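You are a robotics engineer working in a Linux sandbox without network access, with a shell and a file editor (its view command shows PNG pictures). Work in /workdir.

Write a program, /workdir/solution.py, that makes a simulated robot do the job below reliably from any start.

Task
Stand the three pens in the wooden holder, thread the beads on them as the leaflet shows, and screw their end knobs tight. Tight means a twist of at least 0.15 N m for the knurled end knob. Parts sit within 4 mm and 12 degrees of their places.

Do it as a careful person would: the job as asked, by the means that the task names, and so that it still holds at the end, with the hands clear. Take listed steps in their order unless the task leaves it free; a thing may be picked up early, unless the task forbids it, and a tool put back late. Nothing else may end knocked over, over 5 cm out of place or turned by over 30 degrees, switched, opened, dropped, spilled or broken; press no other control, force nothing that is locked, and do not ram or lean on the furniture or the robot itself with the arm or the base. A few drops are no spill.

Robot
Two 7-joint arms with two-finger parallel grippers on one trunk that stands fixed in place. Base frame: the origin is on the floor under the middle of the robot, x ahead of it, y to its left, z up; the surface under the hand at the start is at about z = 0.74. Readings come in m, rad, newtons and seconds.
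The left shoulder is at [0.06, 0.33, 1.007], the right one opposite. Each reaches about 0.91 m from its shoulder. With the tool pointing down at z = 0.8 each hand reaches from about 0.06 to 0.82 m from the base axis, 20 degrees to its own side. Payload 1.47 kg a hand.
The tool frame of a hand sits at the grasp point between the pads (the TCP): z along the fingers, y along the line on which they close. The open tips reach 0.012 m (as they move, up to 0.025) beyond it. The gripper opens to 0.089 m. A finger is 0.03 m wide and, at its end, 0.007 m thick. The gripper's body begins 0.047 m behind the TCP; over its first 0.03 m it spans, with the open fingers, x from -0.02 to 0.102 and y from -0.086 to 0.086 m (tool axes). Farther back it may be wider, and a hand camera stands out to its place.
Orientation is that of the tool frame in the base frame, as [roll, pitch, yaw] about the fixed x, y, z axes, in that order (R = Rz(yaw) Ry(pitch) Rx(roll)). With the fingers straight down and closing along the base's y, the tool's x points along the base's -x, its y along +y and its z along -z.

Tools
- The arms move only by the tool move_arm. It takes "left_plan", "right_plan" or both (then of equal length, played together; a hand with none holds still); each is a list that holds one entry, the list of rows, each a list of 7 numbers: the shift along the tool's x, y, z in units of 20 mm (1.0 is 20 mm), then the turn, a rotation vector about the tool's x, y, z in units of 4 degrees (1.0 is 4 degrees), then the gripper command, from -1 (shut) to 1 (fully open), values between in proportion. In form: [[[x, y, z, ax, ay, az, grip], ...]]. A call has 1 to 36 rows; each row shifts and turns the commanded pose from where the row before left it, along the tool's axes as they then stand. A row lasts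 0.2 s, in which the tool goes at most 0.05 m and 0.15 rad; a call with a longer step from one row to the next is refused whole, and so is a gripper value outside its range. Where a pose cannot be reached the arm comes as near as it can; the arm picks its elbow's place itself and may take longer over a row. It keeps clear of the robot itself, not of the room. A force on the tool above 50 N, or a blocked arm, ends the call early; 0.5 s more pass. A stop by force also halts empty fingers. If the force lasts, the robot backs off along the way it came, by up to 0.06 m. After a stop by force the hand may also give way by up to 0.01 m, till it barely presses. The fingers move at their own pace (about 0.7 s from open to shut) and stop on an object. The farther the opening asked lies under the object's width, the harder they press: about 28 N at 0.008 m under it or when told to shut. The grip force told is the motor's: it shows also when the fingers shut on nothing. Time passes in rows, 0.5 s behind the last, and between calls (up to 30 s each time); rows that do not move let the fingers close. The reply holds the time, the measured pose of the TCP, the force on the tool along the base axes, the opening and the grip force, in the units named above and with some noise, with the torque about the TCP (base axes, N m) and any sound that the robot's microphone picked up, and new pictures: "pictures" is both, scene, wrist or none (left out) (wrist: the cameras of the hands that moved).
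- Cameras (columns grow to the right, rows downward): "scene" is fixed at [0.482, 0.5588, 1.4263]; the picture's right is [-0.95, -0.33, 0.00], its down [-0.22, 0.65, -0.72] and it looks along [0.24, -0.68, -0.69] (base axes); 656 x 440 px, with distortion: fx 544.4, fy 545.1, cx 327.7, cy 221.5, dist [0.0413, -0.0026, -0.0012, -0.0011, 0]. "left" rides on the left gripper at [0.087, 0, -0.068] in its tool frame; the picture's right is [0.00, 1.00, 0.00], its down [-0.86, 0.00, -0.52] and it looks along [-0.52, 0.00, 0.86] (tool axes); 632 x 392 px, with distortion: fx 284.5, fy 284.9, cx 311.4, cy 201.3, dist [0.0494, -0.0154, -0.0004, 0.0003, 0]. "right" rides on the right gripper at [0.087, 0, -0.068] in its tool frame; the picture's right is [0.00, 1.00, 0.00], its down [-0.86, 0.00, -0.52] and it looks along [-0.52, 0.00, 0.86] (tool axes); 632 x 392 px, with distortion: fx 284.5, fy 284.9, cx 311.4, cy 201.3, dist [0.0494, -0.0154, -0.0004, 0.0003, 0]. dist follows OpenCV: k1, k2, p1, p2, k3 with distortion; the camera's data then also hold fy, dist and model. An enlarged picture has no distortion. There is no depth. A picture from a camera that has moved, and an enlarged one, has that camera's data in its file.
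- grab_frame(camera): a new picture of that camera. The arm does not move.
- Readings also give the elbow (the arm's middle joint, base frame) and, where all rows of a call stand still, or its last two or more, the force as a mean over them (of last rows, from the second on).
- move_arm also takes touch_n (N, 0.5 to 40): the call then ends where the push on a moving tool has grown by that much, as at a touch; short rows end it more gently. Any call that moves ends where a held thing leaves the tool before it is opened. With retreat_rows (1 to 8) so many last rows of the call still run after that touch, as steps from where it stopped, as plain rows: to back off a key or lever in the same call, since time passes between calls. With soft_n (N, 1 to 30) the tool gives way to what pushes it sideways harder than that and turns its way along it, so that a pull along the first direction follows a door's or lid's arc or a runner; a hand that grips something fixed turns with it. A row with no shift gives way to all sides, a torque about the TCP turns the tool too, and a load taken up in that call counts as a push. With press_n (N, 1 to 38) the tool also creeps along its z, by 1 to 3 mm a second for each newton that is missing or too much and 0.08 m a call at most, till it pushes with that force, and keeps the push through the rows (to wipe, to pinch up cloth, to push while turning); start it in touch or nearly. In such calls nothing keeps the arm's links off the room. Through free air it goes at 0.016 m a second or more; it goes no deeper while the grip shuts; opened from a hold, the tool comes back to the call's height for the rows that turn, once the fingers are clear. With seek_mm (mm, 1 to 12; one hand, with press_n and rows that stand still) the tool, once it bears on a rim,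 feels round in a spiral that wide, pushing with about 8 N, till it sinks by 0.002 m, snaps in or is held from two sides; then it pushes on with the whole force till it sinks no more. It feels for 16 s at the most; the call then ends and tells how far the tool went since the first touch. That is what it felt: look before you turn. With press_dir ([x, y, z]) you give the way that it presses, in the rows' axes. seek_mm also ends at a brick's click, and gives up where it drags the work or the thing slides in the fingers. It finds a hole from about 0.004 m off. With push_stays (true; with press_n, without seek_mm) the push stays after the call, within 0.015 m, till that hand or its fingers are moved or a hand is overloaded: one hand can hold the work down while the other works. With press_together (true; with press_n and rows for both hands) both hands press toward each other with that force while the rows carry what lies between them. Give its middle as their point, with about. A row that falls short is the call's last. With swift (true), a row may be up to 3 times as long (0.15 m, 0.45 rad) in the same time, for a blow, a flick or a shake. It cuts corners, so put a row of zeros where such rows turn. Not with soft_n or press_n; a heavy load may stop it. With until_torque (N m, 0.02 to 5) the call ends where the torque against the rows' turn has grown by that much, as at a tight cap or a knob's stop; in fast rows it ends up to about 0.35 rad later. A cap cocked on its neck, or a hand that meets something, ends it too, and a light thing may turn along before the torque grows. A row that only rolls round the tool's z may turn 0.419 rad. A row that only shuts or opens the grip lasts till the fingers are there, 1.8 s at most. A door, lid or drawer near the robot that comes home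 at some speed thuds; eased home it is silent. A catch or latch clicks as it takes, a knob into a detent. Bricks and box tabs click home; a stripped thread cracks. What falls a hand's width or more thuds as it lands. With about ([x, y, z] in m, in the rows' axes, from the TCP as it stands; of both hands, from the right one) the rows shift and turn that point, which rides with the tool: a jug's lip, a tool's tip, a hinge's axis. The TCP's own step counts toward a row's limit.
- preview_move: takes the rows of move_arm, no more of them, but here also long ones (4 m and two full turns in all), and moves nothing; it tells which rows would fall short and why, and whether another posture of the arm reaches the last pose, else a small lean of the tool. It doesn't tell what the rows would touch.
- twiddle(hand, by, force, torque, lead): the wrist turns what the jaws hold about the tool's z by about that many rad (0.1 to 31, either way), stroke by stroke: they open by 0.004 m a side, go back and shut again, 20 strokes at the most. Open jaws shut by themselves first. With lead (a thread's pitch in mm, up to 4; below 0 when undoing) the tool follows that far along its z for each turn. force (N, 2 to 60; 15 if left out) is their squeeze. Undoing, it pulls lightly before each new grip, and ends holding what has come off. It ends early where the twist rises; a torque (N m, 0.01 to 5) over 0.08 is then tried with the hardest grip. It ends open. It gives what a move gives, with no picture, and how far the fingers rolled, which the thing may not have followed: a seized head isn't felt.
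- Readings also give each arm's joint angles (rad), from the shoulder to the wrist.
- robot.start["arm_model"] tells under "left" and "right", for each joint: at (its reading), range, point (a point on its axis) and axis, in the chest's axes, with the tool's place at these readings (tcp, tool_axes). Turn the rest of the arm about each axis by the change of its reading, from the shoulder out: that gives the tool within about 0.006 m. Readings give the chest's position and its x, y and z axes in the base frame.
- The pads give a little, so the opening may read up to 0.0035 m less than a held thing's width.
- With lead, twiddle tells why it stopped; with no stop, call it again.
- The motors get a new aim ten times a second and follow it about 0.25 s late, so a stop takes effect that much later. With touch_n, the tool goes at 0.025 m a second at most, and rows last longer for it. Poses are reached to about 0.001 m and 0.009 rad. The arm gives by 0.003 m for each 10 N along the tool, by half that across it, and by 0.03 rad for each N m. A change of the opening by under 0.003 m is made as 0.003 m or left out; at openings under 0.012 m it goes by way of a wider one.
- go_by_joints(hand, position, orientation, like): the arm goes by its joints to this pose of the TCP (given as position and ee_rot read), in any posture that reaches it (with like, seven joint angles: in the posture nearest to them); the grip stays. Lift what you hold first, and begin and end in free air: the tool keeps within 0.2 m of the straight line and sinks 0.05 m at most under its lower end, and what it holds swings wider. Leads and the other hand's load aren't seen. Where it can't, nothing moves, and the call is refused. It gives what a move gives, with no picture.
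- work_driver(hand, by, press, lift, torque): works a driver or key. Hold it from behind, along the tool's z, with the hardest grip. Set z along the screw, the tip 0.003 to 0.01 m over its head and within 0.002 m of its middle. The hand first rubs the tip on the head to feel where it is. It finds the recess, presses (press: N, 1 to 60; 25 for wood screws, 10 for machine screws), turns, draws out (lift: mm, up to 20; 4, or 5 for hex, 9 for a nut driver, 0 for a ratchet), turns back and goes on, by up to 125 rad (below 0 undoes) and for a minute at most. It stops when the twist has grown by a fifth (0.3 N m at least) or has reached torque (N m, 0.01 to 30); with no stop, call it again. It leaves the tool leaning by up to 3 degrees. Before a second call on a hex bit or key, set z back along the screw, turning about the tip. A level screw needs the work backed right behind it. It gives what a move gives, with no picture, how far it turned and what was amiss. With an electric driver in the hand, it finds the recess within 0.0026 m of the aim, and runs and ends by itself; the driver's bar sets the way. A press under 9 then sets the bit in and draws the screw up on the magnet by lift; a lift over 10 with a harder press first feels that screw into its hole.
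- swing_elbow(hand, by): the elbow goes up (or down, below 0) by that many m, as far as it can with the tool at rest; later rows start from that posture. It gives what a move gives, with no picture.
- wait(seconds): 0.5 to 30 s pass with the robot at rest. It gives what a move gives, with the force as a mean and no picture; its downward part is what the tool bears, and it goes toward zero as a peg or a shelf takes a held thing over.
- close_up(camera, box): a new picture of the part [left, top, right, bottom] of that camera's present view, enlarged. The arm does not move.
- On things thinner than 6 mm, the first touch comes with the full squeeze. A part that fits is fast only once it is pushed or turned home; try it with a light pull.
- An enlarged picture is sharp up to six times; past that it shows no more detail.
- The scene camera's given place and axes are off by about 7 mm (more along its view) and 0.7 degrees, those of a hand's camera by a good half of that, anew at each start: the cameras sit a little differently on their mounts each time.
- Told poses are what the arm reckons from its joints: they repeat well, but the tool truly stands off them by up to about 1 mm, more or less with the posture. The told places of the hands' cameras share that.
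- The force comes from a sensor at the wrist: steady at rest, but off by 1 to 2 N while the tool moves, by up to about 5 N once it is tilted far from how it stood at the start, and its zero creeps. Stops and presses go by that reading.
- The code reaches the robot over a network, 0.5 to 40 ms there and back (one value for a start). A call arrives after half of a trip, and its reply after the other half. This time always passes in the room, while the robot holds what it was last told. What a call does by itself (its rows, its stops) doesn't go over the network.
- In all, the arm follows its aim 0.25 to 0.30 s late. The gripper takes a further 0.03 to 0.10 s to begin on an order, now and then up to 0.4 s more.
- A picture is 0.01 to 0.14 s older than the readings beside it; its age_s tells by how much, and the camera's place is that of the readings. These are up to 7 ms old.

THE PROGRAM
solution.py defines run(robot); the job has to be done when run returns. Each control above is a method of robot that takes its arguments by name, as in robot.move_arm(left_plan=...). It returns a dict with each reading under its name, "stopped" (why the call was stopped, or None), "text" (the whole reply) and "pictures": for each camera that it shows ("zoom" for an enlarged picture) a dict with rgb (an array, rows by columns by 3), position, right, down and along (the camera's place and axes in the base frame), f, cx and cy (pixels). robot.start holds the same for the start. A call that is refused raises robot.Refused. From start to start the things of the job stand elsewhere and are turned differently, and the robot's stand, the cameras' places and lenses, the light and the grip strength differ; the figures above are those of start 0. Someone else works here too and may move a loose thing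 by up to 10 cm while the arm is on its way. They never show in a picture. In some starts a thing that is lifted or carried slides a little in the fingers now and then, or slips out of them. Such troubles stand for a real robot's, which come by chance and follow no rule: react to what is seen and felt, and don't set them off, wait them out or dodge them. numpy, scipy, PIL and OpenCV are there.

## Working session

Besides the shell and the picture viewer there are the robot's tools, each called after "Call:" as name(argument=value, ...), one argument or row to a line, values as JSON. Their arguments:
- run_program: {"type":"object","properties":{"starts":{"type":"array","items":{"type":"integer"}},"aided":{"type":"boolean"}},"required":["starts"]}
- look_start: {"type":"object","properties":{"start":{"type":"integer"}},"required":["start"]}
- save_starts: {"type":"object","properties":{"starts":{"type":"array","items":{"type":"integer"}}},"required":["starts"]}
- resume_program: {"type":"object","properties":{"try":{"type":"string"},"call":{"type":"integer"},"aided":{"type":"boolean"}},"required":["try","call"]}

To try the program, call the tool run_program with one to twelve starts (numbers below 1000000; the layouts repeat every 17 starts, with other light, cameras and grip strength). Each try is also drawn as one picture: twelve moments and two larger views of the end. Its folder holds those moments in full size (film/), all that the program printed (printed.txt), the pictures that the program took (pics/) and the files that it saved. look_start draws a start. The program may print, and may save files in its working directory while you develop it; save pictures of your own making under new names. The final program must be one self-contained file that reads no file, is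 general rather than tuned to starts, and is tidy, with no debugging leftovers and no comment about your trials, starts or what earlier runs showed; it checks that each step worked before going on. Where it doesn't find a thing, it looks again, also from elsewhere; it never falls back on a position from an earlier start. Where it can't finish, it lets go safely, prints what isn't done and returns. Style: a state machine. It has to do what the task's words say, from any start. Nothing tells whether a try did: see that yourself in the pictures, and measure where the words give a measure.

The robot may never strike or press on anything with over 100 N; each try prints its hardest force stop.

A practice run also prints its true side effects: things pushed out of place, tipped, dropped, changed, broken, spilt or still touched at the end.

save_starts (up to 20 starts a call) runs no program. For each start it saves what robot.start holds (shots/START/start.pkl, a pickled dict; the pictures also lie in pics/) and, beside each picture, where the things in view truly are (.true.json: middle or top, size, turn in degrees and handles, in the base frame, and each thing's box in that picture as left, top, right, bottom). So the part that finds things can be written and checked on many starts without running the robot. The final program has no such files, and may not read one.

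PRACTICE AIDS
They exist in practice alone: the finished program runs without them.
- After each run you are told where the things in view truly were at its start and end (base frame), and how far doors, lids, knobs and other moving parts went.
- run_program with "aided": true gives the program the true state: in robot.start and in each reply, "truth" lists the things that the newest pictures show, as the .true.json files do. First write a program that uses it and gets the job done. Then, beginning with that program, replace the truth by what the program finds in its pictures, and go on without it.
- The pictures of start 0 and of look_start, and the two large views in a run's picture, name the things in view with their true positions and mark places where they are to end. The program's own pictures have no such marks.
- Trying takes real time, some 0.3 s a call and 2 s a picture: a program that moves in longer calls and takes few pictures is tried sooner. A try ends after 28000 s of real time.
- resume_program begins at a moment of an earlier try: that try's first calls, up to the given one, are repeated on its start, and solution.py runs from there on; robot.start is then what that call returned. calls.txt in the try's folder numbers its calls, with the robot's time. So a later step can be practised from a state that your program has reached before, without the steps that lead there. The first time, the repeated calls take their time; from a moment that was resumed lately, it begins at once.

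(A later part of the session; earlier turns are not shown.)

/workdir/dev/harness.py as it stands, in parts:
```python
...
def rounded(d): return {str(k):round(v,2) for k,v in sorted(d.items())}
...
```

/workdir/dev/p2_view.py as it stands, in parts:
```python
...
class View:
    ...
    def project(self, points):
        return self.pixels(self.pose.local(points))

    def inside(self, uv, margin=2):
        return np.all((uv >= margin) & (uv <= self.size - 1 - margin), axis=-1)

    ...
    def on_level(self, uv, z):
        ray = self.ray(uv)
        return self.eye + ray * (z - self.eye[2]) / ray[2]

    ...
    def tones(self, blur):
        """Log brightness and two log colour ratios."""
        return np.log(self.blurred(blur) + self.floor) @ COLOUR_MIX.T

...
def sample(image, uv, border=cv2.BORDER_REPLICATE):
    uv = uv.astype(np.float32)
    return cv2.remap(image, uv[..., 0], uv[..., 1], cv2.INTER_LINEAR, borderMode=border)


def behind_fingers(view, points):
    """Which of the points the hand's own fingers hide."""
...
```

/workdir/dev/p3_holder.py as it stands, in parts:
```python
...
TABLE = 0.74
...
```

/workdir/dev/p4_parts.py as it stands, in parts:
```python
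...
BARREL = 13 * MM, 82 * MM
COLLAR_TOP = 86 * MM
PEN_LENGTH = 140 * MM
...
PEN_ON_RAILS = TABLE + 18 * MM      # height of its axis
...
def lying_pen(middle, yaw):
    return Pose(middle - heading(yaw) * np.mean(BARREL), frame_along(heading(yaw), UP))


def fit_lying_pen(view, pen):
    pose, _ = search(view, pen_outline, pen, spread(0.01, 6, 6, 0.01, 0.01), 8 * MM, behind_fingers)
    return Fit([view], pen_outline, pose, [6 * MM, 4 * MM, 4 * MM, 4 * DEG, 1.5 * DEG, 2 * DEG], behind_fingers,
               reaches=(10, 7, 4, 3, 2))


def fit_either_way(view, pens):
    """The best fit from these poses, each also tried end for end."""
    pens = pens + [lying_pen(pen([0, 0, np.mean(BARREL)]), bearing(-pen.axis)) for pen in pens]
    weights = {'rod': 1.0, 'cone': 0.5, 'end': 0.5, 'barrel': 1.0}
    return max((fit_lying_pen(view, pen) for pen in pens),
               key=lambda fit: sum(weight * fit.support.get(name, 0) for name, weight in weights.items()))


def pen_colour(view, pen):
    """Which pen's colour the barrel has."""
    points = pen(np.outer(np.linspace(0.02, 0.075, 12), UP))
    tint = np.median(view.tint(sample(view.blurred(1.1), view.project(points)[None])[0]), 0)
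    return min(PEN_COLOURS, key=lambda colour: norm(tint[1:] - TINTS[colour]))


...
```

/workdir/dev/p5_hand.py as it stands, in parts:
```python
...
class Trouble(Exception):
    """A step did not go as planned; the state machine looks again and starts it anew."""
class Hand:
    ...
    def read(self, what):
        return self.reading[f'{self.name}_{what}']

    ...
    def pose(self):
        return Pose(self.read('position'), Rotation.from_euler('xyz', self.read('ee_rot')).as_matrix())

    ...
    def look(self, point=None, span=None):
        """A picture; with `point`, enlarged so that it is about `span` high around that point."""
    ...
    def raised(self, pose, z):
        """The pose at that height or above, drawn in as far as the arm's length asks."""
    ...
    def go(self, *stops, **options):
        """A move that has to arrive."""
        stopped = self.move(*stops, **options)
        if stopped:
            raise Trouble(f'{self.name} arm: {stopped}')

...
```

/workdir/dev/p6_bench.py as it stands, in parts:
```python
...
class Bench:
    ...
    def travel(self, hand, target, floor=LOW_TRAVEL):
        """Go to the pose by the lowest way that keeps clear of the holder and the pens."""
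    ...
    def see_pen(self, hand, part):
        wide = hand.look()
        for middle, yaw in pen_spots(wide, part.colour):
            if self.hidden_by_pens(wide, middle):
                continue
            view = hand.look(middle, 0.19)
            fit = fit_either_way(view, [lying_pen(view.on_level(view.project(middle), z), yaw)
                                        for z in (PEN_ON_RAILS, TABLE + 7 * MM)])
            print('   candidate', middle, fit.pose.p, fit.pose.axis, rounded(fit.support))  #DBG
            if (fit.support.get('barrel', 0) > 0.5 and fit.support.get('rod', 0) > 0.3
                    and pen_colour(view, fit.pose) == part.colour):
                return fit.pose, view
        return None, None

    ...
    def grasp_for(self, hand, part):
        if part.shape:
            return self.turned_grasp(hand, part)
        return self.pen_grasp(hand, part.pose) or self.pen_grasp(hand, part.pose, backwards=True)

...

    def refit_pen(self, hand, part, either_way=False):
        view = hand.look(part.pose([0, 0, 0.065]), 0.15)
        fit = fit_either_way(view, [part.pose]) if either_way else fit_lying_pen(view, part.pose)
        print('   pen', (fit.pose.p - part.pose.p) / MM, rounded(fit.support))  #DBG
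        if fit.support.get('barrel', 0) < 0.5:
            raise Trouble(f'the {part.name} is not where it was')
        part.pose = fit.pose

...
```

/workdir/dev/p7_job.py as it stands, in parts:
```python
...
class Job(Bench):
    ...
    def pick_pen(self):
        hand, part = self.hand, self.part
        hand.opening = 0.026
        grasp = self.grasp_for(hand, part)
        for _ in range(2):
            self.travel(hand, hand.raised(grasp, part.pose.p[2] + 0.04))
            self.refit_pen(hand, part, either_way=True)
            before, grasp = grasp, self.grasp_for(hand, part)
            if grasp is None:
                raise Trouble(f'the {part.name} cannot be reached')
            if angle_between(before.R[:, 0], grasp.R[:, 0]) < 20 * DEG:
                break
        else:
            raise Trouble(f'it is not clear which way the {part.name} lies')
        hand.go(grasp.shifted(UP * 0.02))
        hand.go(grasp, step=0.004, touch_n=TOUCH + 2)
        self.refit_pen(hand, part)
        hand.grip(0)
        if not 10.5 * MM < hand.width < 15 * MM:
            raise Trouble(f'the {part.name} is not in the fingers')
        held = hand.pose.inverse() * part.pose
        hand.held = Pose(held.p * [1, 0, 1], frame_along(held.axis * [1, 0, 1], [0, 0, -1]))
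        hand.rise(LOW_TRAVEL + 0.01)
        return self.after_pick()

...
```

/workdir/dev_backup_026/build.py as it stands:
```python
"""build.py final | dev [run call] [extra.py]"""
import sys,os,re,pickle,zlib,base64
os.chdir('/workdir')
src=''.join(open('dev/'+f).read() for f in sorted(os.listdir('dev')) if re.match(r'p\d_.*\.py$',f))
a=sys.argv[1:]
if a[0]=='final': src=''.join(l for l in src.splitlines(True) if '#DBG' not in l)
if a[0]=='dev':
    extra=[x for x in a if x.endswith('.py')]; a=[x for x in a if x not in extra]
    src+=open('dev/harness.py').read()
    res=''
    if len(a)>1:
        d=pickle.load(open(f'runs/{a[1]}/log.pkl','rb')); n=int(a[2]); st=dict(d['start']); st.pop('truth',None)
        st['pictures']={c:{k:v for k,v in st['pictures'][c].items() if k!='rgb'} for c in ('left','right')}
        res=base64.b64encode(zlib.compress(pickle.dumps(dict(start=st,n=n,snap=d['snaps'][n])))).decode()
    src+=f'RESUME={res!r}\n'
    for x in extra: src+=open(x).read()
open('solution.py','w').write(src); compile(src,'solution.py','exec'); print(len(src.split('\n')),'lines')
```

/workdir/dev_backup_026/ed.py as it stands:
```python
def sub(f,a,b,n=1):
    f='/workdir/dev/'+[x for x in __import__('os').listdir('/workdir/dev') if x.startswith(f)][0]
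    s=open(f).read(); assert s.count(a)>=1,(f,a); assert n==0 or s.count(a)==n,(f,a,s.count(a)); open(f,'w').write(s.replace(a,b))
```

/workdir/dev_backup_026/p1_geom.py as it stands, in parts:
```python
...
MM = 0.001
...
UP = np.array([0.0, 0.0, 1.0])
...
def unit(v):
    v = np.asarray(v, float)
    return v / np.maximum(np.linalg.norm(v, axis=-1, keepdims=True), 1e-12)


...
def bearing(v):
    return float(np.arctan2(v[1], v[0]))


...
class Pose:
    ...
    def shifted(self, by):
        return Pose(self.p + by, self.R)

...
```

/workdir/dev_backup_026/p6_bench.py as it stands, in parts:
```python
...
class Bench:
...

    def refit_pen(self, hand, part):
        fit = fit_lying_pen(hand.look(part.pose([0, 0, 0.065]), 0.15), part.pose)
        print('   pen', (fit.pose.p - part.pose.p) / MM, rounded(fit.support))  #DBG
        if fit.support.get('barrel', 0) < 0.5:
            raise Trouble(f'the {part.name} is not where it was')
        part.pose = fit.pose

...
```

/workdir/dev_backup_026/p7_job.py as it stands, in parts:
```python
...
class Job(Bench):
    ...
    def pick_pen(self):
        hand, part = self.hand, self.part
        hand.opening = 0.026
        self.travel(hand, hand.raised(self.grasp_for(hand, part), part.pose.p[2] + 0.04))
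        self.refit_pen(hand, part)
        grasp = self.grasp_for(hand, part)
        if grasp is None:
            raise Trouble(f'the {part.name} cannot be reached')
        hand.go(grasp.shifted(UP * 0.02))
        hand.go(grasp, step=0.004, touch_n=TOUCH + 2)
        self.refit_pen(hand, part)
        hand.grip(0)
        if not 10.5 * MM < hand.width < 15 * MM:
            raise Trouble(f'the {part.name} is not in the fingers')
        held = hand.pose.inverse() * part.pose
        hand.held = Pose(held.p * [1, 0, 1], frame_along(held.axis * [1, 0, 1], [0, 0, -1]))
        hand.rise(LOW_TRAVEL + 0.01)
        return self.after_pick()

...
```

```bash
cd /workdir && python - <<'E'
exec(open('dev/ed.py').read())
s=open('dev/p4_parts.py').read()
a=s.index('def fit_either_way'); b=s.index('def pen_colour')
s=s[:a]+'''def end_for_end(pen):
    return lying_pen(pen([0, 0, np.mean(BARREL)]), bearing(-pen.axis))


def rod_contrast(view, pen):
    """How clearly a thin line shows where this pose has the rod."""
    across, along = np.meshgrid(np.arange(-7, 7.1, 0.5) * MM, np.arange(COLLAR_TOP + 5 * MM, PEN_LENGTH, 2 * MM))
    points = pen(along[..., None] * UP) + across[..., None] * unit(np.cross(pen.axis, view.eye - pen.p))
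    uv = view.project(points)
    seen = (view.inside(uv) & ~behind_fingers(view, points)).all(1)
    if seen.sum() < 5:
        return 0.0
    tone = sample(view.tones(0.8)[..., 0], uv[seen])
    return float(np.abs(np.median(2 * tone[:, 10:-10] - tone[:, 5:-15] - tone[:, 15:-5], 0)).max())


'''+s[b:]
open('dev/p4_parts.py','w').write(s)
sub('p6','''            fit = fit_either_way(view, [lying_pen(view.on_level(view.project(middle), z), yaw)
                                        for z in (PEN_ON_RAILS, TABLE + 7 * MM)])
''','''            fit = max((fit_lying_pen(view, lying_pen(view.on_level(view.project(middle), z), yaw + half))
                       for half in (0, np.pi) for z in (PEN_ON_RAILS, TABLE + 7 * MM)), key=lambda fit: fit.share)
            if rod_contrast(view, end_for_end(fit.pose)) > rod_contrast(view, fit.pose):
                fit = fit_lying_pen(view, end_for_end(fit.pose))
''')
sub('p6',"rounded(fit.support))  #DBG\n            if (fit.support.get('barrel', 0) > 0.5 and fit.support.get('rod', 0) > 0.3\n","rounded(fit.support), round(rod_contrast(view, fit.pose), 2))  #DBG\n            if (fit.support.get('barrel', 0) > 0.5 and rod_contrast(view, fit.pose) > 0.08\n")
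sub('p6','''    def refit_pen(self, hand, part, either_way=False):
        view = hand.look(part.pose([0, 0, 0.065]), 0.15)
        fit = fit_either_way(view, [part.pose]) if either_way else fit_lying_pen(view, part.pose)
''','''    def refit_pen(self, hand, part):
        view = hand.look(part.pose([0, 0, 0.065]), 0.15)
        fit = fit_lying_pen(view, part.pose)
''')
sub('p6',"""        if fit.support.get('barrel', 0) < 0.5:
            raise Trouble(f'the {part.name} is not where it was')""","""        if fit.support.get('barrel', 0) < 0.5 or rod_contrast(view, fit.pose) < rod_contrast(view, end_for_end(fit.pose)):
            raise Trouble(f'the {part.name} is not where it was')""")
s=open('dev/p7_job.py').read()
a=s.index("        grasp = self.grasp_for(hand, part)\n        for _ in range(2):"); b=s.index("        hand.go(grasp.shifted(UP * 0.02))")
s=s[:a]+'''        self.travel(hand, hand.raised(self.grasp_for(hand, part), part.pose.p[2] + 0.04))
        self.refit_pen(hand, part)
        grasp = self.grasp_for(hand, part)
        if grasp is None:
            raise Trouble(f'the {part.name} cannot be reached')
'''+s[b:]
open('dev/p7_job.py','w').write(s)
E
python dev/build.py dev
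```

```text
1981 lines
```

Call:
run_program(
  starts=[0,4,8,11,12,13],
  aided=true,
)

```text
start 0: the program ran to its end; ended at 350 s after 236 calls; force stops 0; side effects: beading pen pink is still touched; picture: runs/027_start0/film.png
truly, at the start (base frame, m): wooden pen holder middle [0.715, -0.034, 0.761], turned -165.0 degrees; pink bead pen middle [0.753, 0.167, 0.758], turned 8.0 degrees; white round bead middle [0.688, -0.26, 0.752], turned -95.0 degrees; red flower bead middle [0.636, -0.164, 0.752], turned -95.0 degrees; yellow round bead middle [0.744, -0.311, 0.752], turned -95.0 degrees; teal bead pen middle [0.761, 0.112, 0.758], turned 8.0 degrees; orange round bead middle [0.624, -0.301, 0.752], turned -95.0 degrees; white flower bead middle [0.752, -0.22, 0.752], turned -95.0 degrees; blue round bead middle [0.696, -0.169, 0.752], turned -95.0 degrees; purple bead pen middle [0.746, 0.223, 0.758], turned 8.0 degrees; green round bead middle [0.632, -0.209, 0.752], turned -95.0 degrees; yellow flower bead middle [0.684, -0.307, 0.752], turned -95.0 degrees; pink round bead middle [0.755, -0.174, 0.752], turned -95.0 degrees; knurled end knob middle [0.645, 0.209, 0.752], turned 98.0 degrees; knurled end knob middle [0.652, 0.154, 0.752], turned 98.0 degrees; knurled end knob middle [0.66, 0.098, 0.752], turned 98.0 degrees
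truly, at the end (base frame, m): wooden pen holder middle [0.416, 0.022, 0.761], turned -164.0 degrees; pink bead pen middle [0.471, 0.039, 0.838], turned -133.0 degrees; white round bead middle [0.688, -0.26, 0.752], turned -95.0 degrees; red flower bead middle [0.636, -0.164, 0.752], turned -95.0 degrees; yellow round bead middle [0.744, -0.311, 0.752], turned -95.0 degrees; teal bead pen middle [0.416, 0.022, 0.816], turned -105.0 degrees; orange round bead middle [0.624, -0.301, 0.752], turned -95.0 degrees; white flower bead middle [0.752, -0.22, 0.752], turned -95.0 degrees; blue round bead middle [0.696, -0.169, 0.752], turned -95.0 degrees; purple bead pen middle [0.363, 0.007, 0.816], turned -104.0 degrees; green round bead middle [0.632, -0.209, 0.752], turned -95.0 degrees; yellow flower bead middle [0.684, -0.307, 0.752], turned -95.0 degrees; pink round bead middle [0.755, -0.174, 0.752], turned -95.0 degrees; knurled end knob middle [0.645, 0.209, 0.752], turned 98.0 degrees; knurled end knob middle [0.652, 0.154, 0.752], turned 98.0 degrees; knurled end knob middle [0.66, 0.098, 0.752], turned 98.0 degrees
Trouble: the pink pen does not go into its hole. [120 stand_pen pink pen t=188]
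Trouble: the pink pen does not go into its hole. [135 stand_pen pink pen t=211]
Trouble: the pink pen does not go into its hole. [150 stand_pen pink pen t=232]
Trouble: the pink pen does not go into its hole. [165 stand_pen pink pen t=252]
Trouble: the pink pen does not go into its hole. [180 stand_pen pink pen t=273]
Trouble: the pink pen does not go into its hole. [196 stand_pen pink pen t=295]
Trouble: the pink pen does not go into its hole. [211 stand_pen pink pen t=316]
Trouble: the pink pen does not go into its hole. [226 stand_pen pink pen t=338]
dev stop at recover pink pen

start 4: the program ran to its end; ended at 995 s after 650 calls; force stops 0; side effects: wash basket is still touched; picture: runs/027_start4/film.png
truly, at the start (base frame, m): wooden pen holder middle [0.662, 0.021, 0.761], turned 88.0 degrees; pink bead pen middle [0.65, 0.226, 0.758], turned -2.0 degrees; white round bead middle [0.637, -0.208, 0.752], turned -89.0 degrees; red flower bead middle [0.575, -0.118, 0.752], turned -89.0 degrees; yellow round bead middle [0.697, -0.253, 0.752], turned -89.0 degrees; teal bead pen middle [0.648, 0.17, 0.758], turned -2.0 degrees; orange round bead middle [0.577, -0.255, 0.752], turned -89.0 degrees; white flower bead middle [0.696, -0.162, 0.752], turned -89.0 degrees; blue round bead middle [0.635, -0.116, 0.752], turned -89.0 degrees; purple bead pen middle [0.652, 0.282, 0.758], turned -2.0 degrees; green round bead middle [0.576, -0.163, 0.752], turned -89.0 degrees; yellow flower bead middle [0.637, -0.255, 0.752], turned -89.0 degrees; pink round bead middle [0.695, -0.115, 0.752], turned -89.0 degrees; knurled end knob middle [0.55, 0.286, 0.752], turned 88.0 degrees; knurled end knob middle [0.548, 0.23, 0.752], turned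 88.0 degrees; knurled end knob middle [0.546, 0.174, 0.752], turned 88.0 degrees
truly, at the end (base frame, m): wooden pen holder middle [0.413, 0.017, 0.761], turned 16.0 degrees; pink bead pen middle [0.359, 0.0, 0.816], turned -104.0 degrees; white round bead middle [0.359, -0.001, 0.84], turned -49.0 degrees; red flower bead middle [0.359, -0.001, 0.856], turned -11.0 degrees; yellow round bead middle [0.359, -0.002, 0.872], turned -25.0 degrees; teal bead pen middle [0.413, 0.016, 0.816], turned -105.0 degrees; orange round bead middle [0.414, 0.016, 0.84], turned -50.0 degrees; white flower bead middle [0.414, 0.015, 0.856], turned -12.0 degrees; blue round bead middle [0.413, 0.015, 0.872], turned -17.0 degrees; purple bead pen middle [0.467, 0.034, 0.816], turned -104.0 degrees; yellow flower bead middle [0.468, 0.036, 0.856], turned -2.0 degrees; pink round bead middle [0.468, 0.036, 0.872], turned -6.0 degrees; knurled end knob middle [0.515, -0.031, 0.747], turned 55.0 degrees; knurled end knob middle [0.359, -0.002, 0.888], turned -174.0 degrees; knurled end knob middle [0.413, 0.015, 0.888], turned -147.0 degrees; white laundry basket middle [0.585, 0.523, 0.77], turned -3.0 degrees
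Trouble: the knob of the purple pen is not in its place. [573 start_knob knob of the purple pen t=838]
Trouble: the knob of the purple pen cannot be reached. [587 find_part knob of the purple pen t=858]
Trouble: the knob of the purple pen cannot be reached. [593 find_part knob of the purple pen t=870]
Trouble: left arm: the pose is out of reach. [614 pick_turned knob of the purple pen t=884]
Trouble: left arm: the pose is out of reach. [617 find_part knob of the purple pen t=923]
Trouble: the knob of the purple pen is not where it was. [623 pick_turned knob of the purple pen t=929]
Trouble: the knob of the purple pen is not where it was. [630 pick_turned knob of the purple pen t=942]
Trouble: left arm: the pose is out of reach. [649 pick_turned knob of the purple pen t=955]
dev stop at recover knob of the purple pen

start 8: the program ran to its end; ended at 986 s after 653 calls; force stops 0; side effects: none; picture: runs/027_start8/film.png
truly, at the start (base frame, m): wooden pen holder middle [0.663, -0.078, 0.761], turned 74.0 degrees; pink bead pen middle [0.68, 0.143, 0.758], turned -3.0 degrees; white round bead middle [0.699, -0.311, 0.752], turned -89.0 degrees; red flower bead middle [0.638, -0.22, 0.752], turned -89.0 degrees; yellow round bead middle [0.759, -0.356, 0.752], turned -89.0 degrees; teal bead pen middle [0.677, 0.087, 0.758], turned -3.0 degrees; orange round bead middle [0.639, -0.358, 0.752], turned -89.0 degrees; white flower bead middle [0.758, -0.265, 0.752], turned -89.0 degrees; blue round bead middle [0.698, -0.219, 0.752], turned -89.0 degrees; purple bead pen middle [0.682, 0.199, 0.758], turned -3.0 degrees; green round bead middle [0.638, -0.266, 0.752], turned -89.0 degrees; yellow flower bead middle [0.699, -0.358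, 0.752], turned -89.0 degrees; pink round bead middle [0.758, -0.218, 0.752], turned -89.0 degrees; knurled end knob middle [0.58, 0.204, 0.752], turned 87.0 degrees; knurled end knob middle [0.578, 0.148, 0.752], turned 87.0 degrees; knurled end knob middle [0.575, 0.092, 0.752], turned 87.0 degrees
truly, at the end (base frame, m): wooden pen holder middle [0.419, 0.021, 0.761], turned 16.0 degrees; pink bead pen middle [0.365, 0.004, 0.816], turned -104.0 degrees; white round bead middle [0.366, 0.003, 0.84], turned -66.0 degrees; red flower bead middle [0.366, 0.002, 0.856], turned -11.0 degrees; yellow round bead middle [0.365, 0.002, 0.872], turned -23.0 degrees; teal bead pen middle [0.418, 0.022, 0.816], turned -104.0 degrees; orange round bead middle [0.418, 0.023, 0.84], turned -63.0 degrees; white flower bead middle [0.419, 0.023, 0.856], turned -9.0 degrees; blue round bead middle [0.417, 0.023, 0.872], turned -13.0 degrees; purple bead pen middle [0.472, 0.036, 0.816], turned -105.0 degrees; green round bead middle [0.473, 0.036, 0.84], turned -45.0 degrees; yellow flower bead middle [0.472, 0.035, 0.856], turned -63.0 degrees; pink round bead middle [0.472, 0.036, 0.872], turned 23.0 degrees; knurled end knob middle [0.365, 0.002, 0.888], turned -163.0 degrees; knurled end knob middle [0.417, 0.024, 0.888], turned -160.0 degrees; knurled end knob middle [0.472, 0.036, 0.888], turned 176.0 degrees
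All three pens are done. [651 finish  t=981]

start 11: the program ran to its end; ended at 857 s after 582 calls; force stops 0; side effects: none; picture: runs/027_start11/film.png
truly, at the start (base frame, m): wooden pen holder middle [0.635, 0.086, 0.761], turned -175.0 degrees; pink bead pen middle [0.613, 0.3, 0.758], turned 1.0 degrees; white round bead middle [0.563, -0.15, 0.752], turned -93.0 degrees; red flower bead middle [0.507, -0.055, 0.752], turned -93.0 degrees; yellow round bead middle [0.621, -0.198, 0.752], turned -93.0 degrees; teal bead pen middle [0.614, 0.244, 0.758], turned 1.0 degrees; orange round bead middle [0.501, -0.193, 0.752], turned -93.0 degrees; white flower bead middle [0.625, -0.107, 0.752], turned -93.0 degrees; blue round bead middle [0.567, -0.058, 0.752], turned -93.0 degrees; purple bead pen middle [0.612, 0.356, 0.758], turned 1.0 degrees; green round bead middle [0.505, -0.101, 0.752], turned -93.0 degrees; yellow flower bead middle [0.561, -0.196, 0.752], turned -93.0 degrees; pink round bead middle [0.627, -0.06, 0.752], turned -93.0 degrees; knurled end knob middle [0.51, 0.354, 0.752], turned 91.0 degrees; knurled end knob middle [0.511, 0.298, 0.752], turned 91.0 degrees; knurled end knob middle [0.512, 0.242, 0.752], turned 91.0 degrees
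truly, at the end (base frame, m): wooden pen holder middle [0.416, 0.016, 0.761], turned -164.0 degrees; pink bead pen middle [0.471, 0.03, 0.816], turned -106.0 degrees; white round bead middle [0.471, 0.03, 0.84], turned -75.0 degrees; red flower bead middle [0.471, 0.03, 0.856], turned -11.0 degrees; yellow round bead middle [0.471, 0.029, 0.872], turned -32.0 degrees; teal bead pen middle [0.416, 0.016, 0.816], turned -108.0 degrees; orange round bead middle [0.416, 0.015, 0.84], turned -63.0 degrees; white flower bead middle [0.417, 0.015, 0.856], turned -9.0 degrees; blue round bead middle [0.416, 0.015, 0.872], turned -171.0 degrees; purple bead pen middle [0.364, 0.001, 0.816], turned -104.0 degrees; green round bead middle [0.364, 0.0, 0.84], turned -61.0 degrees; yellow flower bead middle [0.366, 0.001, 0.856], turned -2.0 degrees; pink round bead middle [0.365, 0.0, 0.872], turned -164.0 degrees; knurled end knob middle [0.51, 0.354, 0.752], turned 91.0 degrees; knurled end knob middle [0.471, 0.029, 0.888], turned 179.0 degrees; knurled end knob middle [0.416, 0.015, 0.892], turned -66.0 degrees
Trouble: the purple pen does not go into its hole. [67 stand_pen purple pen t=120]
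Trouble: the purple pen does not go into its hole. [82 stand_pen purple pen t=142]
Trouble: the purple pen does not go into its hole. [97 stand_pen purple pen t=162]
Trouble: the teal pen does not go into its hole. [140 stand_pen teal pen t=220]
Trouble: right arm: stopped in row 7 (right hand): the arm was blocked (forearm on something outside); the commanded pose is now the measured one. [433 find_part knob of the pink pen t=615]
Trouble: right arm: stopped in row 5 (right hand): the arm was blocked (forearm on something outside); the commanded pose is now the measured one. [436 find_part knob of the pink pen t=620]
Trouble: right arm: stopped in row 6 (right hand): the arm was blocked (forearm on something outside); the commanded pose is now the measured one. [440 find_part knob of the pink pen t=625]
Trouble: the holder is not where it was. [576 hold_pen knob of the teal pen t=840]
dev stop at recover knob of the teal pen

start 12: the program ran to its end; ended at 270 s after 177 calls; force stops 0; side effects: beading pen purple is still touched; picture: runs/027_start12/film.png
truly, at the start (base frame, m): wooden pen holder middle [0.779, -0.081, 0.761], turned -130.0 degrees; pink bead pen middle [0.754, 0.135, 0.758], turned -3.0 degrees; white round bead middle [0.709, -0.318, 0.752], turned -86.0 degrees; red flower bead middle [0.642, -0.231, 0.752], turned -86.0 degrees; yellow round bead middle [0.773, -0.359, 0.752], turned -86.0 degrees; teal bead pen middle [0.751, 0.079, 0.758], turned -3.0 degrees; orange round bead middle [0.653, -0.368, 0.752], turned -86.0 degrees; white flower bead middle [0.765, -0.268, 0.752], turned -86.0 degrees; blue round bead middle [0.702, -0.226, 0.752], turned -86.0 degrees; purple bead pen middle [0.757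, 0.191, 0.758], turned -3.0 degrees; green round bead middle [0.646, -0.276, 0.752], turned -86.0 degrees; yellow flower bead middle [0.713, -0.364, 0.752], turned -86.0 degrees; pink round bead middle [0.762, -0.221, 0.752], turned -86.0 degrees; knurled end knob middle [0.655, 0.196, 0.752], turned 87.0 degrees; knurled end knob middle [0.652, 0.14, 0.752], turned 87.0 degrees; knurled end knob middle [0.649, 0.084, 0.752], turned 87.0 degrees
truly, at the end (base frame, m): wooden pen holder middle [0.414, 0.022, 0.761], turned -164.0 degrees; pink bead pen middle [0.754, 0.135, 0.758], turned 17.0 degrees; white round bead middle [0.709, -0.318, 0.752], turned -86.0 degrees; red flower bead middle [0.642, -0.231, 0.752], turned -86.0 degrees; yellow round bead middle [0.773, -0.359, 0.752], turned -86.0 degrees; teal bead pen middle [0.751, 0.079, 0.758], turned 17.0 degrees; orange round bead middle [0.653, -0.368, 0.752], turned -86.0 degrees; white flower bead middle [0.765, -0.268, 0.752], turned -86.0 degrees; blue round bead middle [0.702, -0.226, 0.752], turned -86.0 degrees; purple bead pen middle [0.361, 0.008, 0.838], turned -72.0 degrees; green round bead middle [0.646, -0.276, 0.752], turned -86.0 degrees; yellow flower bead middle [0.713, -0.364, 0.752], turned -86.0 degrees; pink round bead middle [0.762, -0.221, 0.752], turned -86.0 degrees; knurled end knob middle [0.655, 0.196, 0.752], turned 87.0 degrees; knurled end knob middle [0.652, 0.14, 0.752], turned 87.0 degrees; knurled end knob middle [0.649, 0.084, 0.752], turned 87.0 degrees
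Trouble: the purple pen does not go into its hole. [62 stand_pen purple pen t=106]
Trouble: the purple pen does not go into its hole. [77 stand_pen purple pen t=129]
Trouble: the purple pen does not go into its hole. [92 stand_pen purple pen t=151]
Trouble: the purple pen does not go into its hole. [107 stand_pen purple pen t=172]
Trouble: the purple pen does not go into its hole. [122 stand_pen purple pen t=193]
Trouble: the purple pen does not go into its hole. [137 stand_pen purple pen t=214]
Trouble: the purple pen does not go into its hole. [152 stand_pen purple pen t=236]
Trouble: the purple pen does not go into its hole. [167 stand_pen purple pen t=257]
dev stop at recover purple pen

start 13: the program ran to its end; ended at 279 s after 180 calls; force stops 0; side effects: beading pen purple is still touched; picture: runs/027_start13/film.png
truly, at the start (base frame, m): wooden pen holder middle [0.636, 0.075, 0.761], turned 164.0 degrees; pink bead pen middle [0.616, 0.272, 0.758], turned -13.0 degrees; white round bead middle [0.604, -0.146, 0.752], turned -81.0 degrees; red flower bead middle [0.53, -0.066, 0.752], turned -81.0 degrees; yellow round bead middle [0.67, -0.182, 0.752], turned -81.0 degrees; teal bead pen middle [0.603, 0.217, 0.758], turned -13.0 degrees; orange round bead middle [0.552, -0.201, 0.752], turned -81.0 degrees; white flower bead middle [0.656, -0.092, 0.752], turned -81.0 degrees; blue round bead middle [0.589, -0.055, 0.752], turned -81.0 degrees; purple bead pen middle [0.629, 0.326, 0.758], turned -13.0 degrees; green round bead middle [0.537, -0.11, 0.752], turned -81.0 degrees; yellow flower bead middle [0.611, -0.192, 0.752], turned -81.0 degrees; pink round bead middle [0.648, -0.046, 0.752], turned -81.0 degrees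; knurled end knob middle [0.53, 0.349, 0.752], turned 77.0 degrees; knurled end knob middle [0.517, 0.295, 0.752], turned 77.0 degrees; knurled end knob middle [0.504, 0.24, 0.752], turned 77.0 degrees
truly, at the end (base frame, m): wooden pen holder middle [0.417, 0.019, 0.761], turned -163.0 degrees; pink bead pen middle [0.616, 0.272, 0.758], turned 7.0 degrees; white round bead middle [0.604, -0.146, 0.752], turned -81.0 degrees; red flower bead middle [0.53, -0.066, 0.752], turned -81.0 degrees; yellow round bead middle [0.67, -0.182, 0.752], turned -81.0 degrees; teal bead pen middle [0.603, 0.217, 0.758], turned 7.0 degrees; orange round bead middle [0.552, -0.201, 0.752], turned -81.0 degrees; white flower bead middle [0.656, -0.092, 0.752], turned -81.0 degrees; blue round bead middle [0.589, -0.055, 0.752], turned -81.0 degrees; purple bead pen middle [0.363, 0.003, 0.839], turned -75.0 degrees; green round bead middle [0.537, -0.11, 0.752], turned -81.0 degrees; yellow flower bead middle [0.611, -0.192, 0.752], turned -81.0 degrees; pink round bead middle [0.648, -0.046, 0.752], turned -81.0 degrees; knurled end knob middle [0.53, 0.349, 0.752], turned 77.0 degrees; knurled end knob middle [0.517, 0.295, 0.752], turned 77.0 degrees; knurled end knob middle [0.504, 0.24, 0.752], turned 77.0 degrees
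Trouble: the purple pen does not go into its hole. [65 stand_pen purple pen t=119]
Trouble: the purple pen does not go into its hole. [80 stand_pen purple pen t=142]
Trouble: the purple pen does not go into its hole. [95 stand_pen purple pen t=162]
Trouble: the purple pen does not go into its hole. [110 stand_pen purple pen t=182]
Trouble: the purple pen does not go into its hole. [125 stand_pen purple pen t=203]
Trouble: the purple pen does not go into its hole. [140 stand_pen purple pen t=224]
Trouble: the purple pen does not go into its hole. [155 stand_pen purple pen t=246]
Trouble: the purple pen does not go into its hole. [170 stand_pen purple pen t=267]
dev stop at recover purple pen
```

```bash
cd /workdir; for s in 0 4 8 11 12 13; do echo "#### $s"; grep -E "stand_pen|held pen|seated|hole|   pen " runs/027_start$s/dbg.txt | head -24 | cut -c1-190; done
```

```text
#### 0
   pen [0.651 0.945 2.357] {'barrel': 0.89, 'collar': 0.55, 'cone': 0.52, 'end': 0.86, 'rod': 0.9}
   pen [-0.721 -0.747  1.104] {'barrel': 0.85, 'collar': 0.68, 'cone': 0.57, 'end': 0.66, 'rod': 0.86}
== 65 stand_pen purple pen t=112
   held pen [-1.541 -0.166  0.079] [0.007 1.244 0.047] {'barrel': 0.81, 'collar': 0.95, 'cone': 0.59, 'end': 0.57, 'rod': 0.85} 0.0135
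   held pen [ 0.387  0.143 -0.255] [ 0.044 -0.359  0.15 ] {'barrel': 0.78, 'collar': 0.91, 'cone': 0.43, 'end': 0.61, 'rod': 0.66} 0.0135
   hole [-0.075  0.075  0.008] 0.98 24 [-0.312, 0.435, 0.548, 2.421, 1.384, 1.246, -2.763]
   seated None 6 [0.457 0.076 5.517] [1.5, -7.0, -0.9]
   pen [0.282 1.137 2.07 ] {'barrel': 0.97, 'collar': 0.62, 'cone': 0.74, 'end': 0.8, 'rod': 0.63}
   pen [-0.124  0.097  0.167] {'barrel': 0.89, 'collar': 0.63, 'cone': 0.7, 'end': 0.71, 'rod': 0.56}
== 93 stand_pen teal pen t=151
   held pen [ 0.824  0.075 -1.577] [ 0.148 -2.017  0.081] {'barrel': 0.87, 'collar': 0.71, 'cone': 0.57, 'end': 0.73, 'rod': 0.88} 0.0135
   held pen [-1.223 -0.133 -0.16 ] [-0.069  0.583 -0.096] {'barrel': 0.68, 'collar': 0.65, 'cone': 0.72, 'end': 0.71, 'rod': 0.76} 0.0135
   hole [0.162 0.107 0.   ] 1.0 12 [-0.84, 1.026, 1.007, 2.239, 0.923, 0.977, -2.581]
   seated None 14 [ 0.002 -0.319 13.428] [1.4, -8.5, -0.8]
   pen [0.374 0.907 1.007] {'barrel': 0.99, 'collar': 0.46, 'cone': 0.49, 'end': 0.83, 'rod': 0.75}
   pen [-0.001 -0.198  1.029] {'barrel': 0.97, 'collar': 0.6, 'cone': 0.54, 'end': 0.71, 'rod': 0.91}
== 120 stand_pen pink pen t=188
   held pen [-0.603  0.037 -2.31 ] [ 0.076 -0.534 -0.168] {'barrel': 0.76, 'collar': 0.74, 'cone': 0.55, 'end': 0.75, 'rod': 0.88} 0.0129
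   held pen [1.023 0.186 0.228] [ 0.103 -0.344 -0.236] {'barrel': 0.88, 'collar': 0.74, 'cone': 0.65, 'end': 0.54, 'rod': 0.88} 0.0129
   hole [0.003 0.4   0.01 ] 0.96 24 [-0.963, 1.267, 1.175, 2.128, 0.482, 0.819, -2.201]
   seated stopped in row 9 (le 13 [ 0.404  0.041 20.544] [1.6, -7.4, -0.7]
Trouble: the pink pen does not go into its hole.
== 135 stand_pen pink pen t=211
   held pen [-1.166 -0.13  -0.396] [-0.073  0.394 -0.088] {'barrel': 0.76, 'collar': 0.79, 'cone': 0.56, 'end': 0.74, 'rod': 0.9} 0.0129
#### 4
   pen [ 0.031 -0.129  1.153] {'barrel': 0.98, 'collar': 0.64, 'cone': 0.49, 'end': 0.84, 'rod': 0.88}
   pen [-0.382 -0.097  0.549] {'barrel': 0.96, 'collar': 0.78, 'cone': 0.52, 'end': 0.74, 'rod': 0.87}
== 64 stand_pen pink pen t=110
   held pen [-0.726 -0.122  0.222] [-0.024  0.928  0.017] {'barrel': 0.8, 'collar': 0.94, 'cone': 0.74, 'end': 0.68, 'rod': 0.81} 0.0137
   held pen [-0.15   0.151  0.146] [ 0.086  0.224 -0.212] {'barrel': 0.71, 'collar': 0.93, 'cone': 0.55, 'end': 0.73, 'rod': 0.89} 0.0137
   hole [-0.382  0.394  0.01 ] 0.95 24 [-0.267, 0.365, 0.531, 2.45, 1.417, 1.203, -2.742]
   seated None 0 [-0.052 -0.149 -0.255] [0.0, -1.2, -2.5]
   pen [ 0.188 -0.042  1.164] {'barrel': 0.99, 'collar': 0.66, 'cone': 0.76, 'end': 0.81, 'rod': 0.9}
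   pen [-0.889 -0.12   0.405] {'barrel': 0.93, 'collar': 0.8, 'cone': 0.51, 'end': 0.74, 'rod': 0.9}
== 92 stand_pen teal pen t=149
   held pen [-0.138  0.119  0.406] [0.093 0.723 0.114] {'barrel': 0.96, 'collar': 0.91, 'cone': 0.7, 'end': 0.44, 'rod': 0.86} 0.0137
   held pen [-0.909 -0.062 -0.014] [-0.033  0.559 -0.011] {'barrel': 0.72, 'collar': 0.93, 'cone': 0.39, 'end': 0.58, 'rod': 0.85} 0.0137
   hole [-0.35   0.204  0.01 ] 0.96 24 [-0.951, 0.984, 1.196, 2.344, 0.761, 0.703, -2.358]
   seated None 0 [ 0.057 -0.123  0.794] [0.4, -1.1, -2.5]
   pen [0.154 0.15  0.164] {'barrel': 0.96, 'collar': 0.69, 'cone': 0.58, 'end': 0.82, 'rod': 0.98}
   pen [-0.594 -0.111  0.966] {'barrel': 0.94, 'collar': 0.79, 'cone': 0.44, 'end': 0.74, 'rod': 0.92}
== 119 stand_pen purple pen t=186
   held pen [-1.404 -0.028 -0.195] [0.001 0.846 0.111] {'barrel': 0.67, 'collar': 0.93, 'cone': 0.36, 'end': 0.59, 'rod': 0.81} 0.0137
   held pen [ 2.173 -0.279 -0.119] [-0.172 -1.653 -0.066] {'barrel': 0.78, 'collar': 0.87, 'cone': 0.8, 'end': 0.62, 'rod': 0.92} 0.0137
   hole [0.046 0.099 0.01 ] 0.96 24 [-0.724, 0.805, 0.942, 2.133, 0.92, 0.965, -2.431]
   seated None 2 [0.594 0.093 0.975] [0.3, -1.4, -2.6]
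#### 8
   pen [1.387 0.337 1.274] {'barrel': 0.98, 'collar': 0.59, 'cone': 0.54, 'end': 0.84, 'rod': 0.96}
   pen [-0.444  0.062  0.16 ] {'barrel': 0.93, 'collar': 0.85, 'cone': 0.56, 'end': 0.58, 'rod': 0.93}
== 65 stand_pen pink pen t=115
   held pen [-0.822 -0.433 -0.286] [ 0.02   0.402 -0.078] {'barrel': 0.77, 'collar': 0.91, 'cone': 0.55, 'end': 0.58, 'rod': 0.97} 0.0135
   held pen [1.459 0.097 0.049] [ 0.053 -0.863  0.021] {'barrel': 0.81, 'collar': 0.95, 'cone': 0.62, 'end': 0.61, 'rod': 0.87} 0.0135
   hole [0.061 0.113 0.007] 0.93 22 [-0.145, 0.344, 0.405, 2.447, 1.438, 1.25, -2.744]
   seated None 1 [-0.088 -0.312  1.887] [0.1, 0.3, -0.3]
   pen [1.39  0.16  1.629] {'barrel': 0.98, 'collar': 0.6, 'cone': 0.67, 'end': 0.73, 'rod': 0.98}
   pen [-0.298  0.175  0.965] {'barrel': 0.88, 'collar': 0.86, 'cone': 0.51, 'end': 0.6, 'rod': 0.88}
== 93 stand_pen teal pen t=154
   held pen [-1.201 -0.301 -0.374] [ 0.099  0.505 -0.011] {'barrel': 0.82, 'collar': 0.88, 'cone': 0.49, 'end': 0.57, 'rod': 0.98} 0.0135
   held pen [ 0.926 -0.025 -0.055] [-0.002 -0.652 -0.065] {'barrel': 0.79, 'collar': 0.89, 'cone': 0.57, 'end': 0.59, 'rod': 0.99} 0.0135
   hole [ 0.37  -0.318  0.008] 0.92 24 [-0.674, 0.63, 0.908, 2.309, 1.147, 0.99, -2.588]
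   seated None 1 [ 0.597 -0.344  0.794] [0.2, -0.1, -0.4]
   pen [0.943 0.035 0.297] {'barrel': 0.97, 'collar': 0.64, 'cone': 0.64, 'end': 0.79, 'rod': 0.92}
   pen [-0.124  0.01   1.011] {'barrel': 0.94, 'collar': 0.81, 'cone': 0.38, 'end': 0.69, 'rod': 0.92}
== 120 stand_pen purple pen t=190
   held pen [ 0.938 -0.606 -0.027] [-0.034 -0.388  0.149] {'barrel': 0.69, 'collar': 0.93, 'cone': 0.82, 'end': 0.38, 'rod': 0.91} 0.0135
   held pen [-0.702  0.224  0.155] [ 0.116  0.575 -0.018] {'barrel': 0.76, 'collar': 0.9, 'cone': 0.69, 'end': 0.51, 'rod': 0.97} 0.0135
   hole [0.462 0.265 0.01 ] 0.91 24 [-0.923, 1.093, 1.171, 2.173, 0.569, 0.761, -2.206]
   seated None 1 [0.157 0.021 0.933] [0.0, -0.1, 0.8]
margins {'left elbow': (0.528, 132, 'stand_pen'), 'left': (0.19, 'q7', 76, 'stand_pen'), 'right elbow': (0.396, 348, 'find_part/use/park/travel'), 'right': (0.17, 'q7', 451, 'tighten_knob/wi
#### 11
   pen [ 0.933 -0.357  0.87 ] {'barrel': 0.97, 'collar': 0.72, 'cone': 0.69, 'end': 0.61, 'rod': 0.93}
   pen [-0.22  -0.007  1.154] {'barrel': 0.85, 'collar': 0.73, 'cone': 0.5, 'end': 0.56, 'rod': 0.94}
== 67 stand_pen purple pen t=120
   held pen [0.36  0.391 0.697] [-0.072  0.419  0.044] {'barrel': 0.83, 'collar': 0.95, 'cone': 0.67, 'end': 0.56, 'rod': 0.8} 0.0136
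   held pen [ 0.675 -0.193  0.016] [-0.106 -0.416  0.126] {'barrel': 0.84, 'collar': 0.95, 'cone': 0.75, 'end': 0.57, 'rod': 0.78} 0.0136
   hole [-0.646  0.5    0.01 ] 0.96 24 [0.021, 0.346, 0.232, 2.433, 1.463, 1.318, -2.751]
   seated stopped in row 8 (le 2 [-0.004  0.441 22.995] [0.4, -0.1, -0.5]
Trouble: the purple pen does not go into its hole.
== 82 stand_pen purple pen t=142
   held pen [-0.342  0.104 -0.221] [0.043 0.066 0.096] {'barrel': 0.84, 'collar': 0.92, 'cone': 0.63, 'end': 0.56, 'rod': 0.84} 0.0136
   held pen [-0.224 -0.083  0.091] [-0.032  0.225 -0.048] {'barrel': 0.85, 'collar': 0.89, 'cone': 0.52, 'end': 0.62, 'rod': 0.81} 0.0136
   hole [0.011 0.424 0.01 ] 0.96 24 [-0.141, 0.363, 0.401, 2.436, 1.44, 1.257, -2.749]
   seated stopped in row 8 (le 2 [ 0.21  -0.058 22.696] [0.1, 0.0, -0.9]
Trouble: the purple pen does not go into its hole.
== 97 stand_pen purple pen t=162
   held pen [-1.384  0.077 -0.09 ] [ 0.035  0.857 -0.111] {'barrel': 0.83, 'collar': 0.93, 'cone': 0.56, 'end': 0.6, 'rod': 0.85} 0.0136
   held pen [-0.052  0.086  0.155] [ 0.055  0.129 -0.3  ] {'barrel': 0.93, 'collar': 0.92, 'cone': 0.39, 'end': 0.73, 'rod': 0.89} 0.0136
   hole [-0.326  0.03   0.007] 0.97 24 [-0.387, 0.396, 0.665, 2.447, 1.391, 1.145, -2.726]
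   seated stopped in row 8 (le 0 [-0.454 -0.288 22.914] [0.1, 0.2, -0.7]
Trouble: the purple pen does not go into its hole.
== 112 stand_pen purple pen t=182
   held pen [-0.026 -0.057 -0.14 ] [-0.041 -0.042  0.092] {'barrel': 0.83, 'collar': 0.94, 'cone': 0.34, 'end': 0.58, 'rod': 0.87} 0.0136
   held pen [ 0.076  0.094 -0.061] [ 0.058 -0.082 -0.125] {'barrel': 0.92, 'collar': 0.91, 'cone': 0.4, 'end': 0.71, 'rod': 0.85} 0.0136
   hole [-0.116  0.451  0.009] 0.96 24 [-0.808, 0.644, 1.103, 2.47, 1.21, 0.859, -2.655]
#### 12
   pen [-0.332 -0.013  1.955] {'barrel': 0.95, 'collar': 0.7, 'cone': 0.65, 'end': 0.82, 'rod': 0.97}
   pen [0.551 0.194 0.977] {'barrel': 0.96, 'collar': 0.71, 'cone': 0.63, 'end': 0.78, 'rod': 0.95}
== 62 stand_pen purple pen t=106
   held pen [ 0.43  -0.147 -1.735] [ 0.08  -1.177  0.019] {'barrel': 0.83, 'collar': 0.73, 'cone': 0.44, 'end': 0.62, 'rod': 0.71} 0.0134
   held pen [-0.543 -0.306 -0.091] [-0.302  0.337  0.058] {'barrel': 0.61, 'collar': 0.73, 'cone': 0.5, 'end': 0.67, 'rod': 0.81} 0.0134
   hole [-0.069 -0.046  0.01 ] 0.91 24 [-0.611, 0.632, 0.834, 2.416, 1.285, 1.112, -2.78]
   seated stopped in row 9 (le 14 [-0.077 -0.319 19.52 ] [-0.4, -0.4, 0.1]
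Trouble: the purple pen does not go into its hole.
== 77 stand_pen purple pen t=129
   held pen [0.231 0.004 0.055] [ 0.108 -0.125  0.149] {'barrel': 0.9, 'collar': 0.75, 'cone': 0.62, 'end': 0.77, 'rod': 0.71} 0.0134
   held pen [-0.711 -0.275  0.047] [-0.236  0.56   0.245] {'barrel': 0.72, 'collar': 0.78, 'cone': 0.37, 'end': 0.72, 'rod': 0.81} 0.0134
   hole [0.361 0.097 0.01 ] 0.89 24 [-2.255, -0.56, 2.443, 2.402, 1.676, 1.827, -2.829]
   seated stopped in row 10 (l 13 [ 0.328 -0.272 19.803] [0.0, -0.3, 0.2]
Trouble: the purple pen does not go into its hole.
== 92 stand_pen purple pen t=151
   held pen [ 0.793  0.131 -1.098] [ 0.195 -1.396 -0.032] {'barrel': 0.93, 'collar': 0.73, 'cone': 0.72, 'end': 0.72, 'rod': 0.71} 0.0131
   held pen [-0.816 -0.169  0.218] [-0.236  0.771 -0.046] {'barrel': 0.66, 'collar': 0.77, 'cone': 0.54, 'end': 0.75, 'rod': 0.79} 0.0131
   hole [0.369 0.2   0.007] 0.91 22 [-2.41, -0.513, 2.597, 2.395, 1.627, 1.759, -2.84]
   seated stopped in row 9 (le 14 [-0.394 -0.991 19.77 ] [-0.3, -0.6, -0.2]
Trouble: the purple pen does not go into its hole.
== 107 stand_pen purple pen t=172
   held pen [ 0.364  0.149 -0.469] [ 0.199 -0.682 -0.046] {'barrel': 0.91, 'collar': 0.73, 'cone': 0.69, 'end': 0.69, 'rod': 0.62} 0.0128
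   held pen [-0.355 -0.144  0.364] [-0.204  0.603 -0.013] {'barrel': 0.63, 'collar': 0.76, 'cone': 0.52, 'end': 0.75, 'rod': 0.82} 0.0128
   hole [0.307 0.254 0.01 ] 0.94 24 [-2.4, -0.517, 2.583, 2.396, 1.63, 1.766, -2.838]
#### 13
   pen [ 0.009 -0.844  1.078] {'barrel': 0.95, 'collar': 0.82, 'cone': 0.65, 'end': 0.76, 'rod': 0.7}
   pen [-0.408  0.329  0.323] {'barrel': 0.94, 'collar': 0.82, 'cone': 0.23, 'end': 0.71, 'rod': 0.69}
== 65 stand_pen purple pen t=119
   held pen [ 0.658 -0.139  0.597] [-0.041 -0.307  0.037] {'barrel': 0.93, 'collar': 0.95, 'cone': 0.83, 'end': 0.53, 'rod': 0.96} 0.0136
   held pen [-0.861  0.04   0.319] [0.017 0.842 0.111] {'barrel': 0.85, 'collar': 0.92, 'cone': 0.58, 'end': 0.51, 'rod': 0.94} 0.0136
   hole [-0.182  0.595  0.009] 0.97 24 [0.215, 0.337, 0.03, 2.433, 1.499, 1.379, -2.759]
   seated stopped in row 8 (le 0 [ 0.136 -0.061 22.18 ] [1.9, 3.0, -0.9]
Trouble: the purple pen does not go into its hole.
== 80 stand_pen purple pen t=142
   held pen [ 0.519  0.171 -0.672] [ 0.053 -0.237 -0.1  ] {'barrel': 0.49, 'collar': 0.95, 'cone': 0.51, 'end': 0.59, 'rod': 0.97} 0.0129
   held pen [ 0.265 -0.276 -0.845] [-0.132 -0.745  0.098] {'barrel': 0.57, 'collar': 0.84, 'cone': 0.37, 'end': 0.83, 'rod': 0.96} 0.0129
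   hole [-0.409  0.38   0.009] 0.97 24 [0.0, 0.332, 0.257, 2.44, 1.468, 1.293, -2.747]
   seated stopped in row 8 (le 0 [ 0.15  -0.219 21.201] [2.5, 4.2, -0.2]
Trouble: the purple pen does not go into its hole.
== 95 stand_pen purple pen t=162
   held pen [0.034 0.277 0.739] [ 0.125  0.457 -0.088] {'barrel': 0.49, 'collar': 0.94, 'cone': 0.58, 'end': 0.58, 'rod': 0.91} 0.0129
   held pen [ 0.759 -0.229 -0.755] [-0.104 -1.041 -0.016] {'barrel': 0.54, 'collar': 0.79, 'cone': 0.65, 'end': 0.75, 'rod': 0.96} 0.0129
   hole [-0.203  0.138  0.01 ] 0.96 24 [-0.209, 0.37, 0.471, 2.438, 1.429, 1.232, -2.749]
   seated stopped in row 8 (le 1 [-0.363  0.34  21.721] [1.4, 2.9, -0.7]
Trouble: the purple pen does not go into its hole.
== 110 stand_pen purple pen t=182
   held pen [-0.787  0.144  0.372] [ 0.059  0.765 -0.048] {'barrel': 0.55, 'collar': 0.89, 'cone': 0.44, 'end': 0.61, 'rod': 0.9} 0.0129
   held pen [ 1.461 -0.125 -0.438] [-0.05  -1.314 -0.072] {'barrel': 0.53, 'collar': 0.75, 'cone': 0.76, 'end': 0.67, 'rod': 0.95} 0.0129
   hole [-0.383  0.228  0.01 ] 0.96 24 [-0.503, 0.45, 0.77, 2.447, 1.367, 1.11, -2.73]
```

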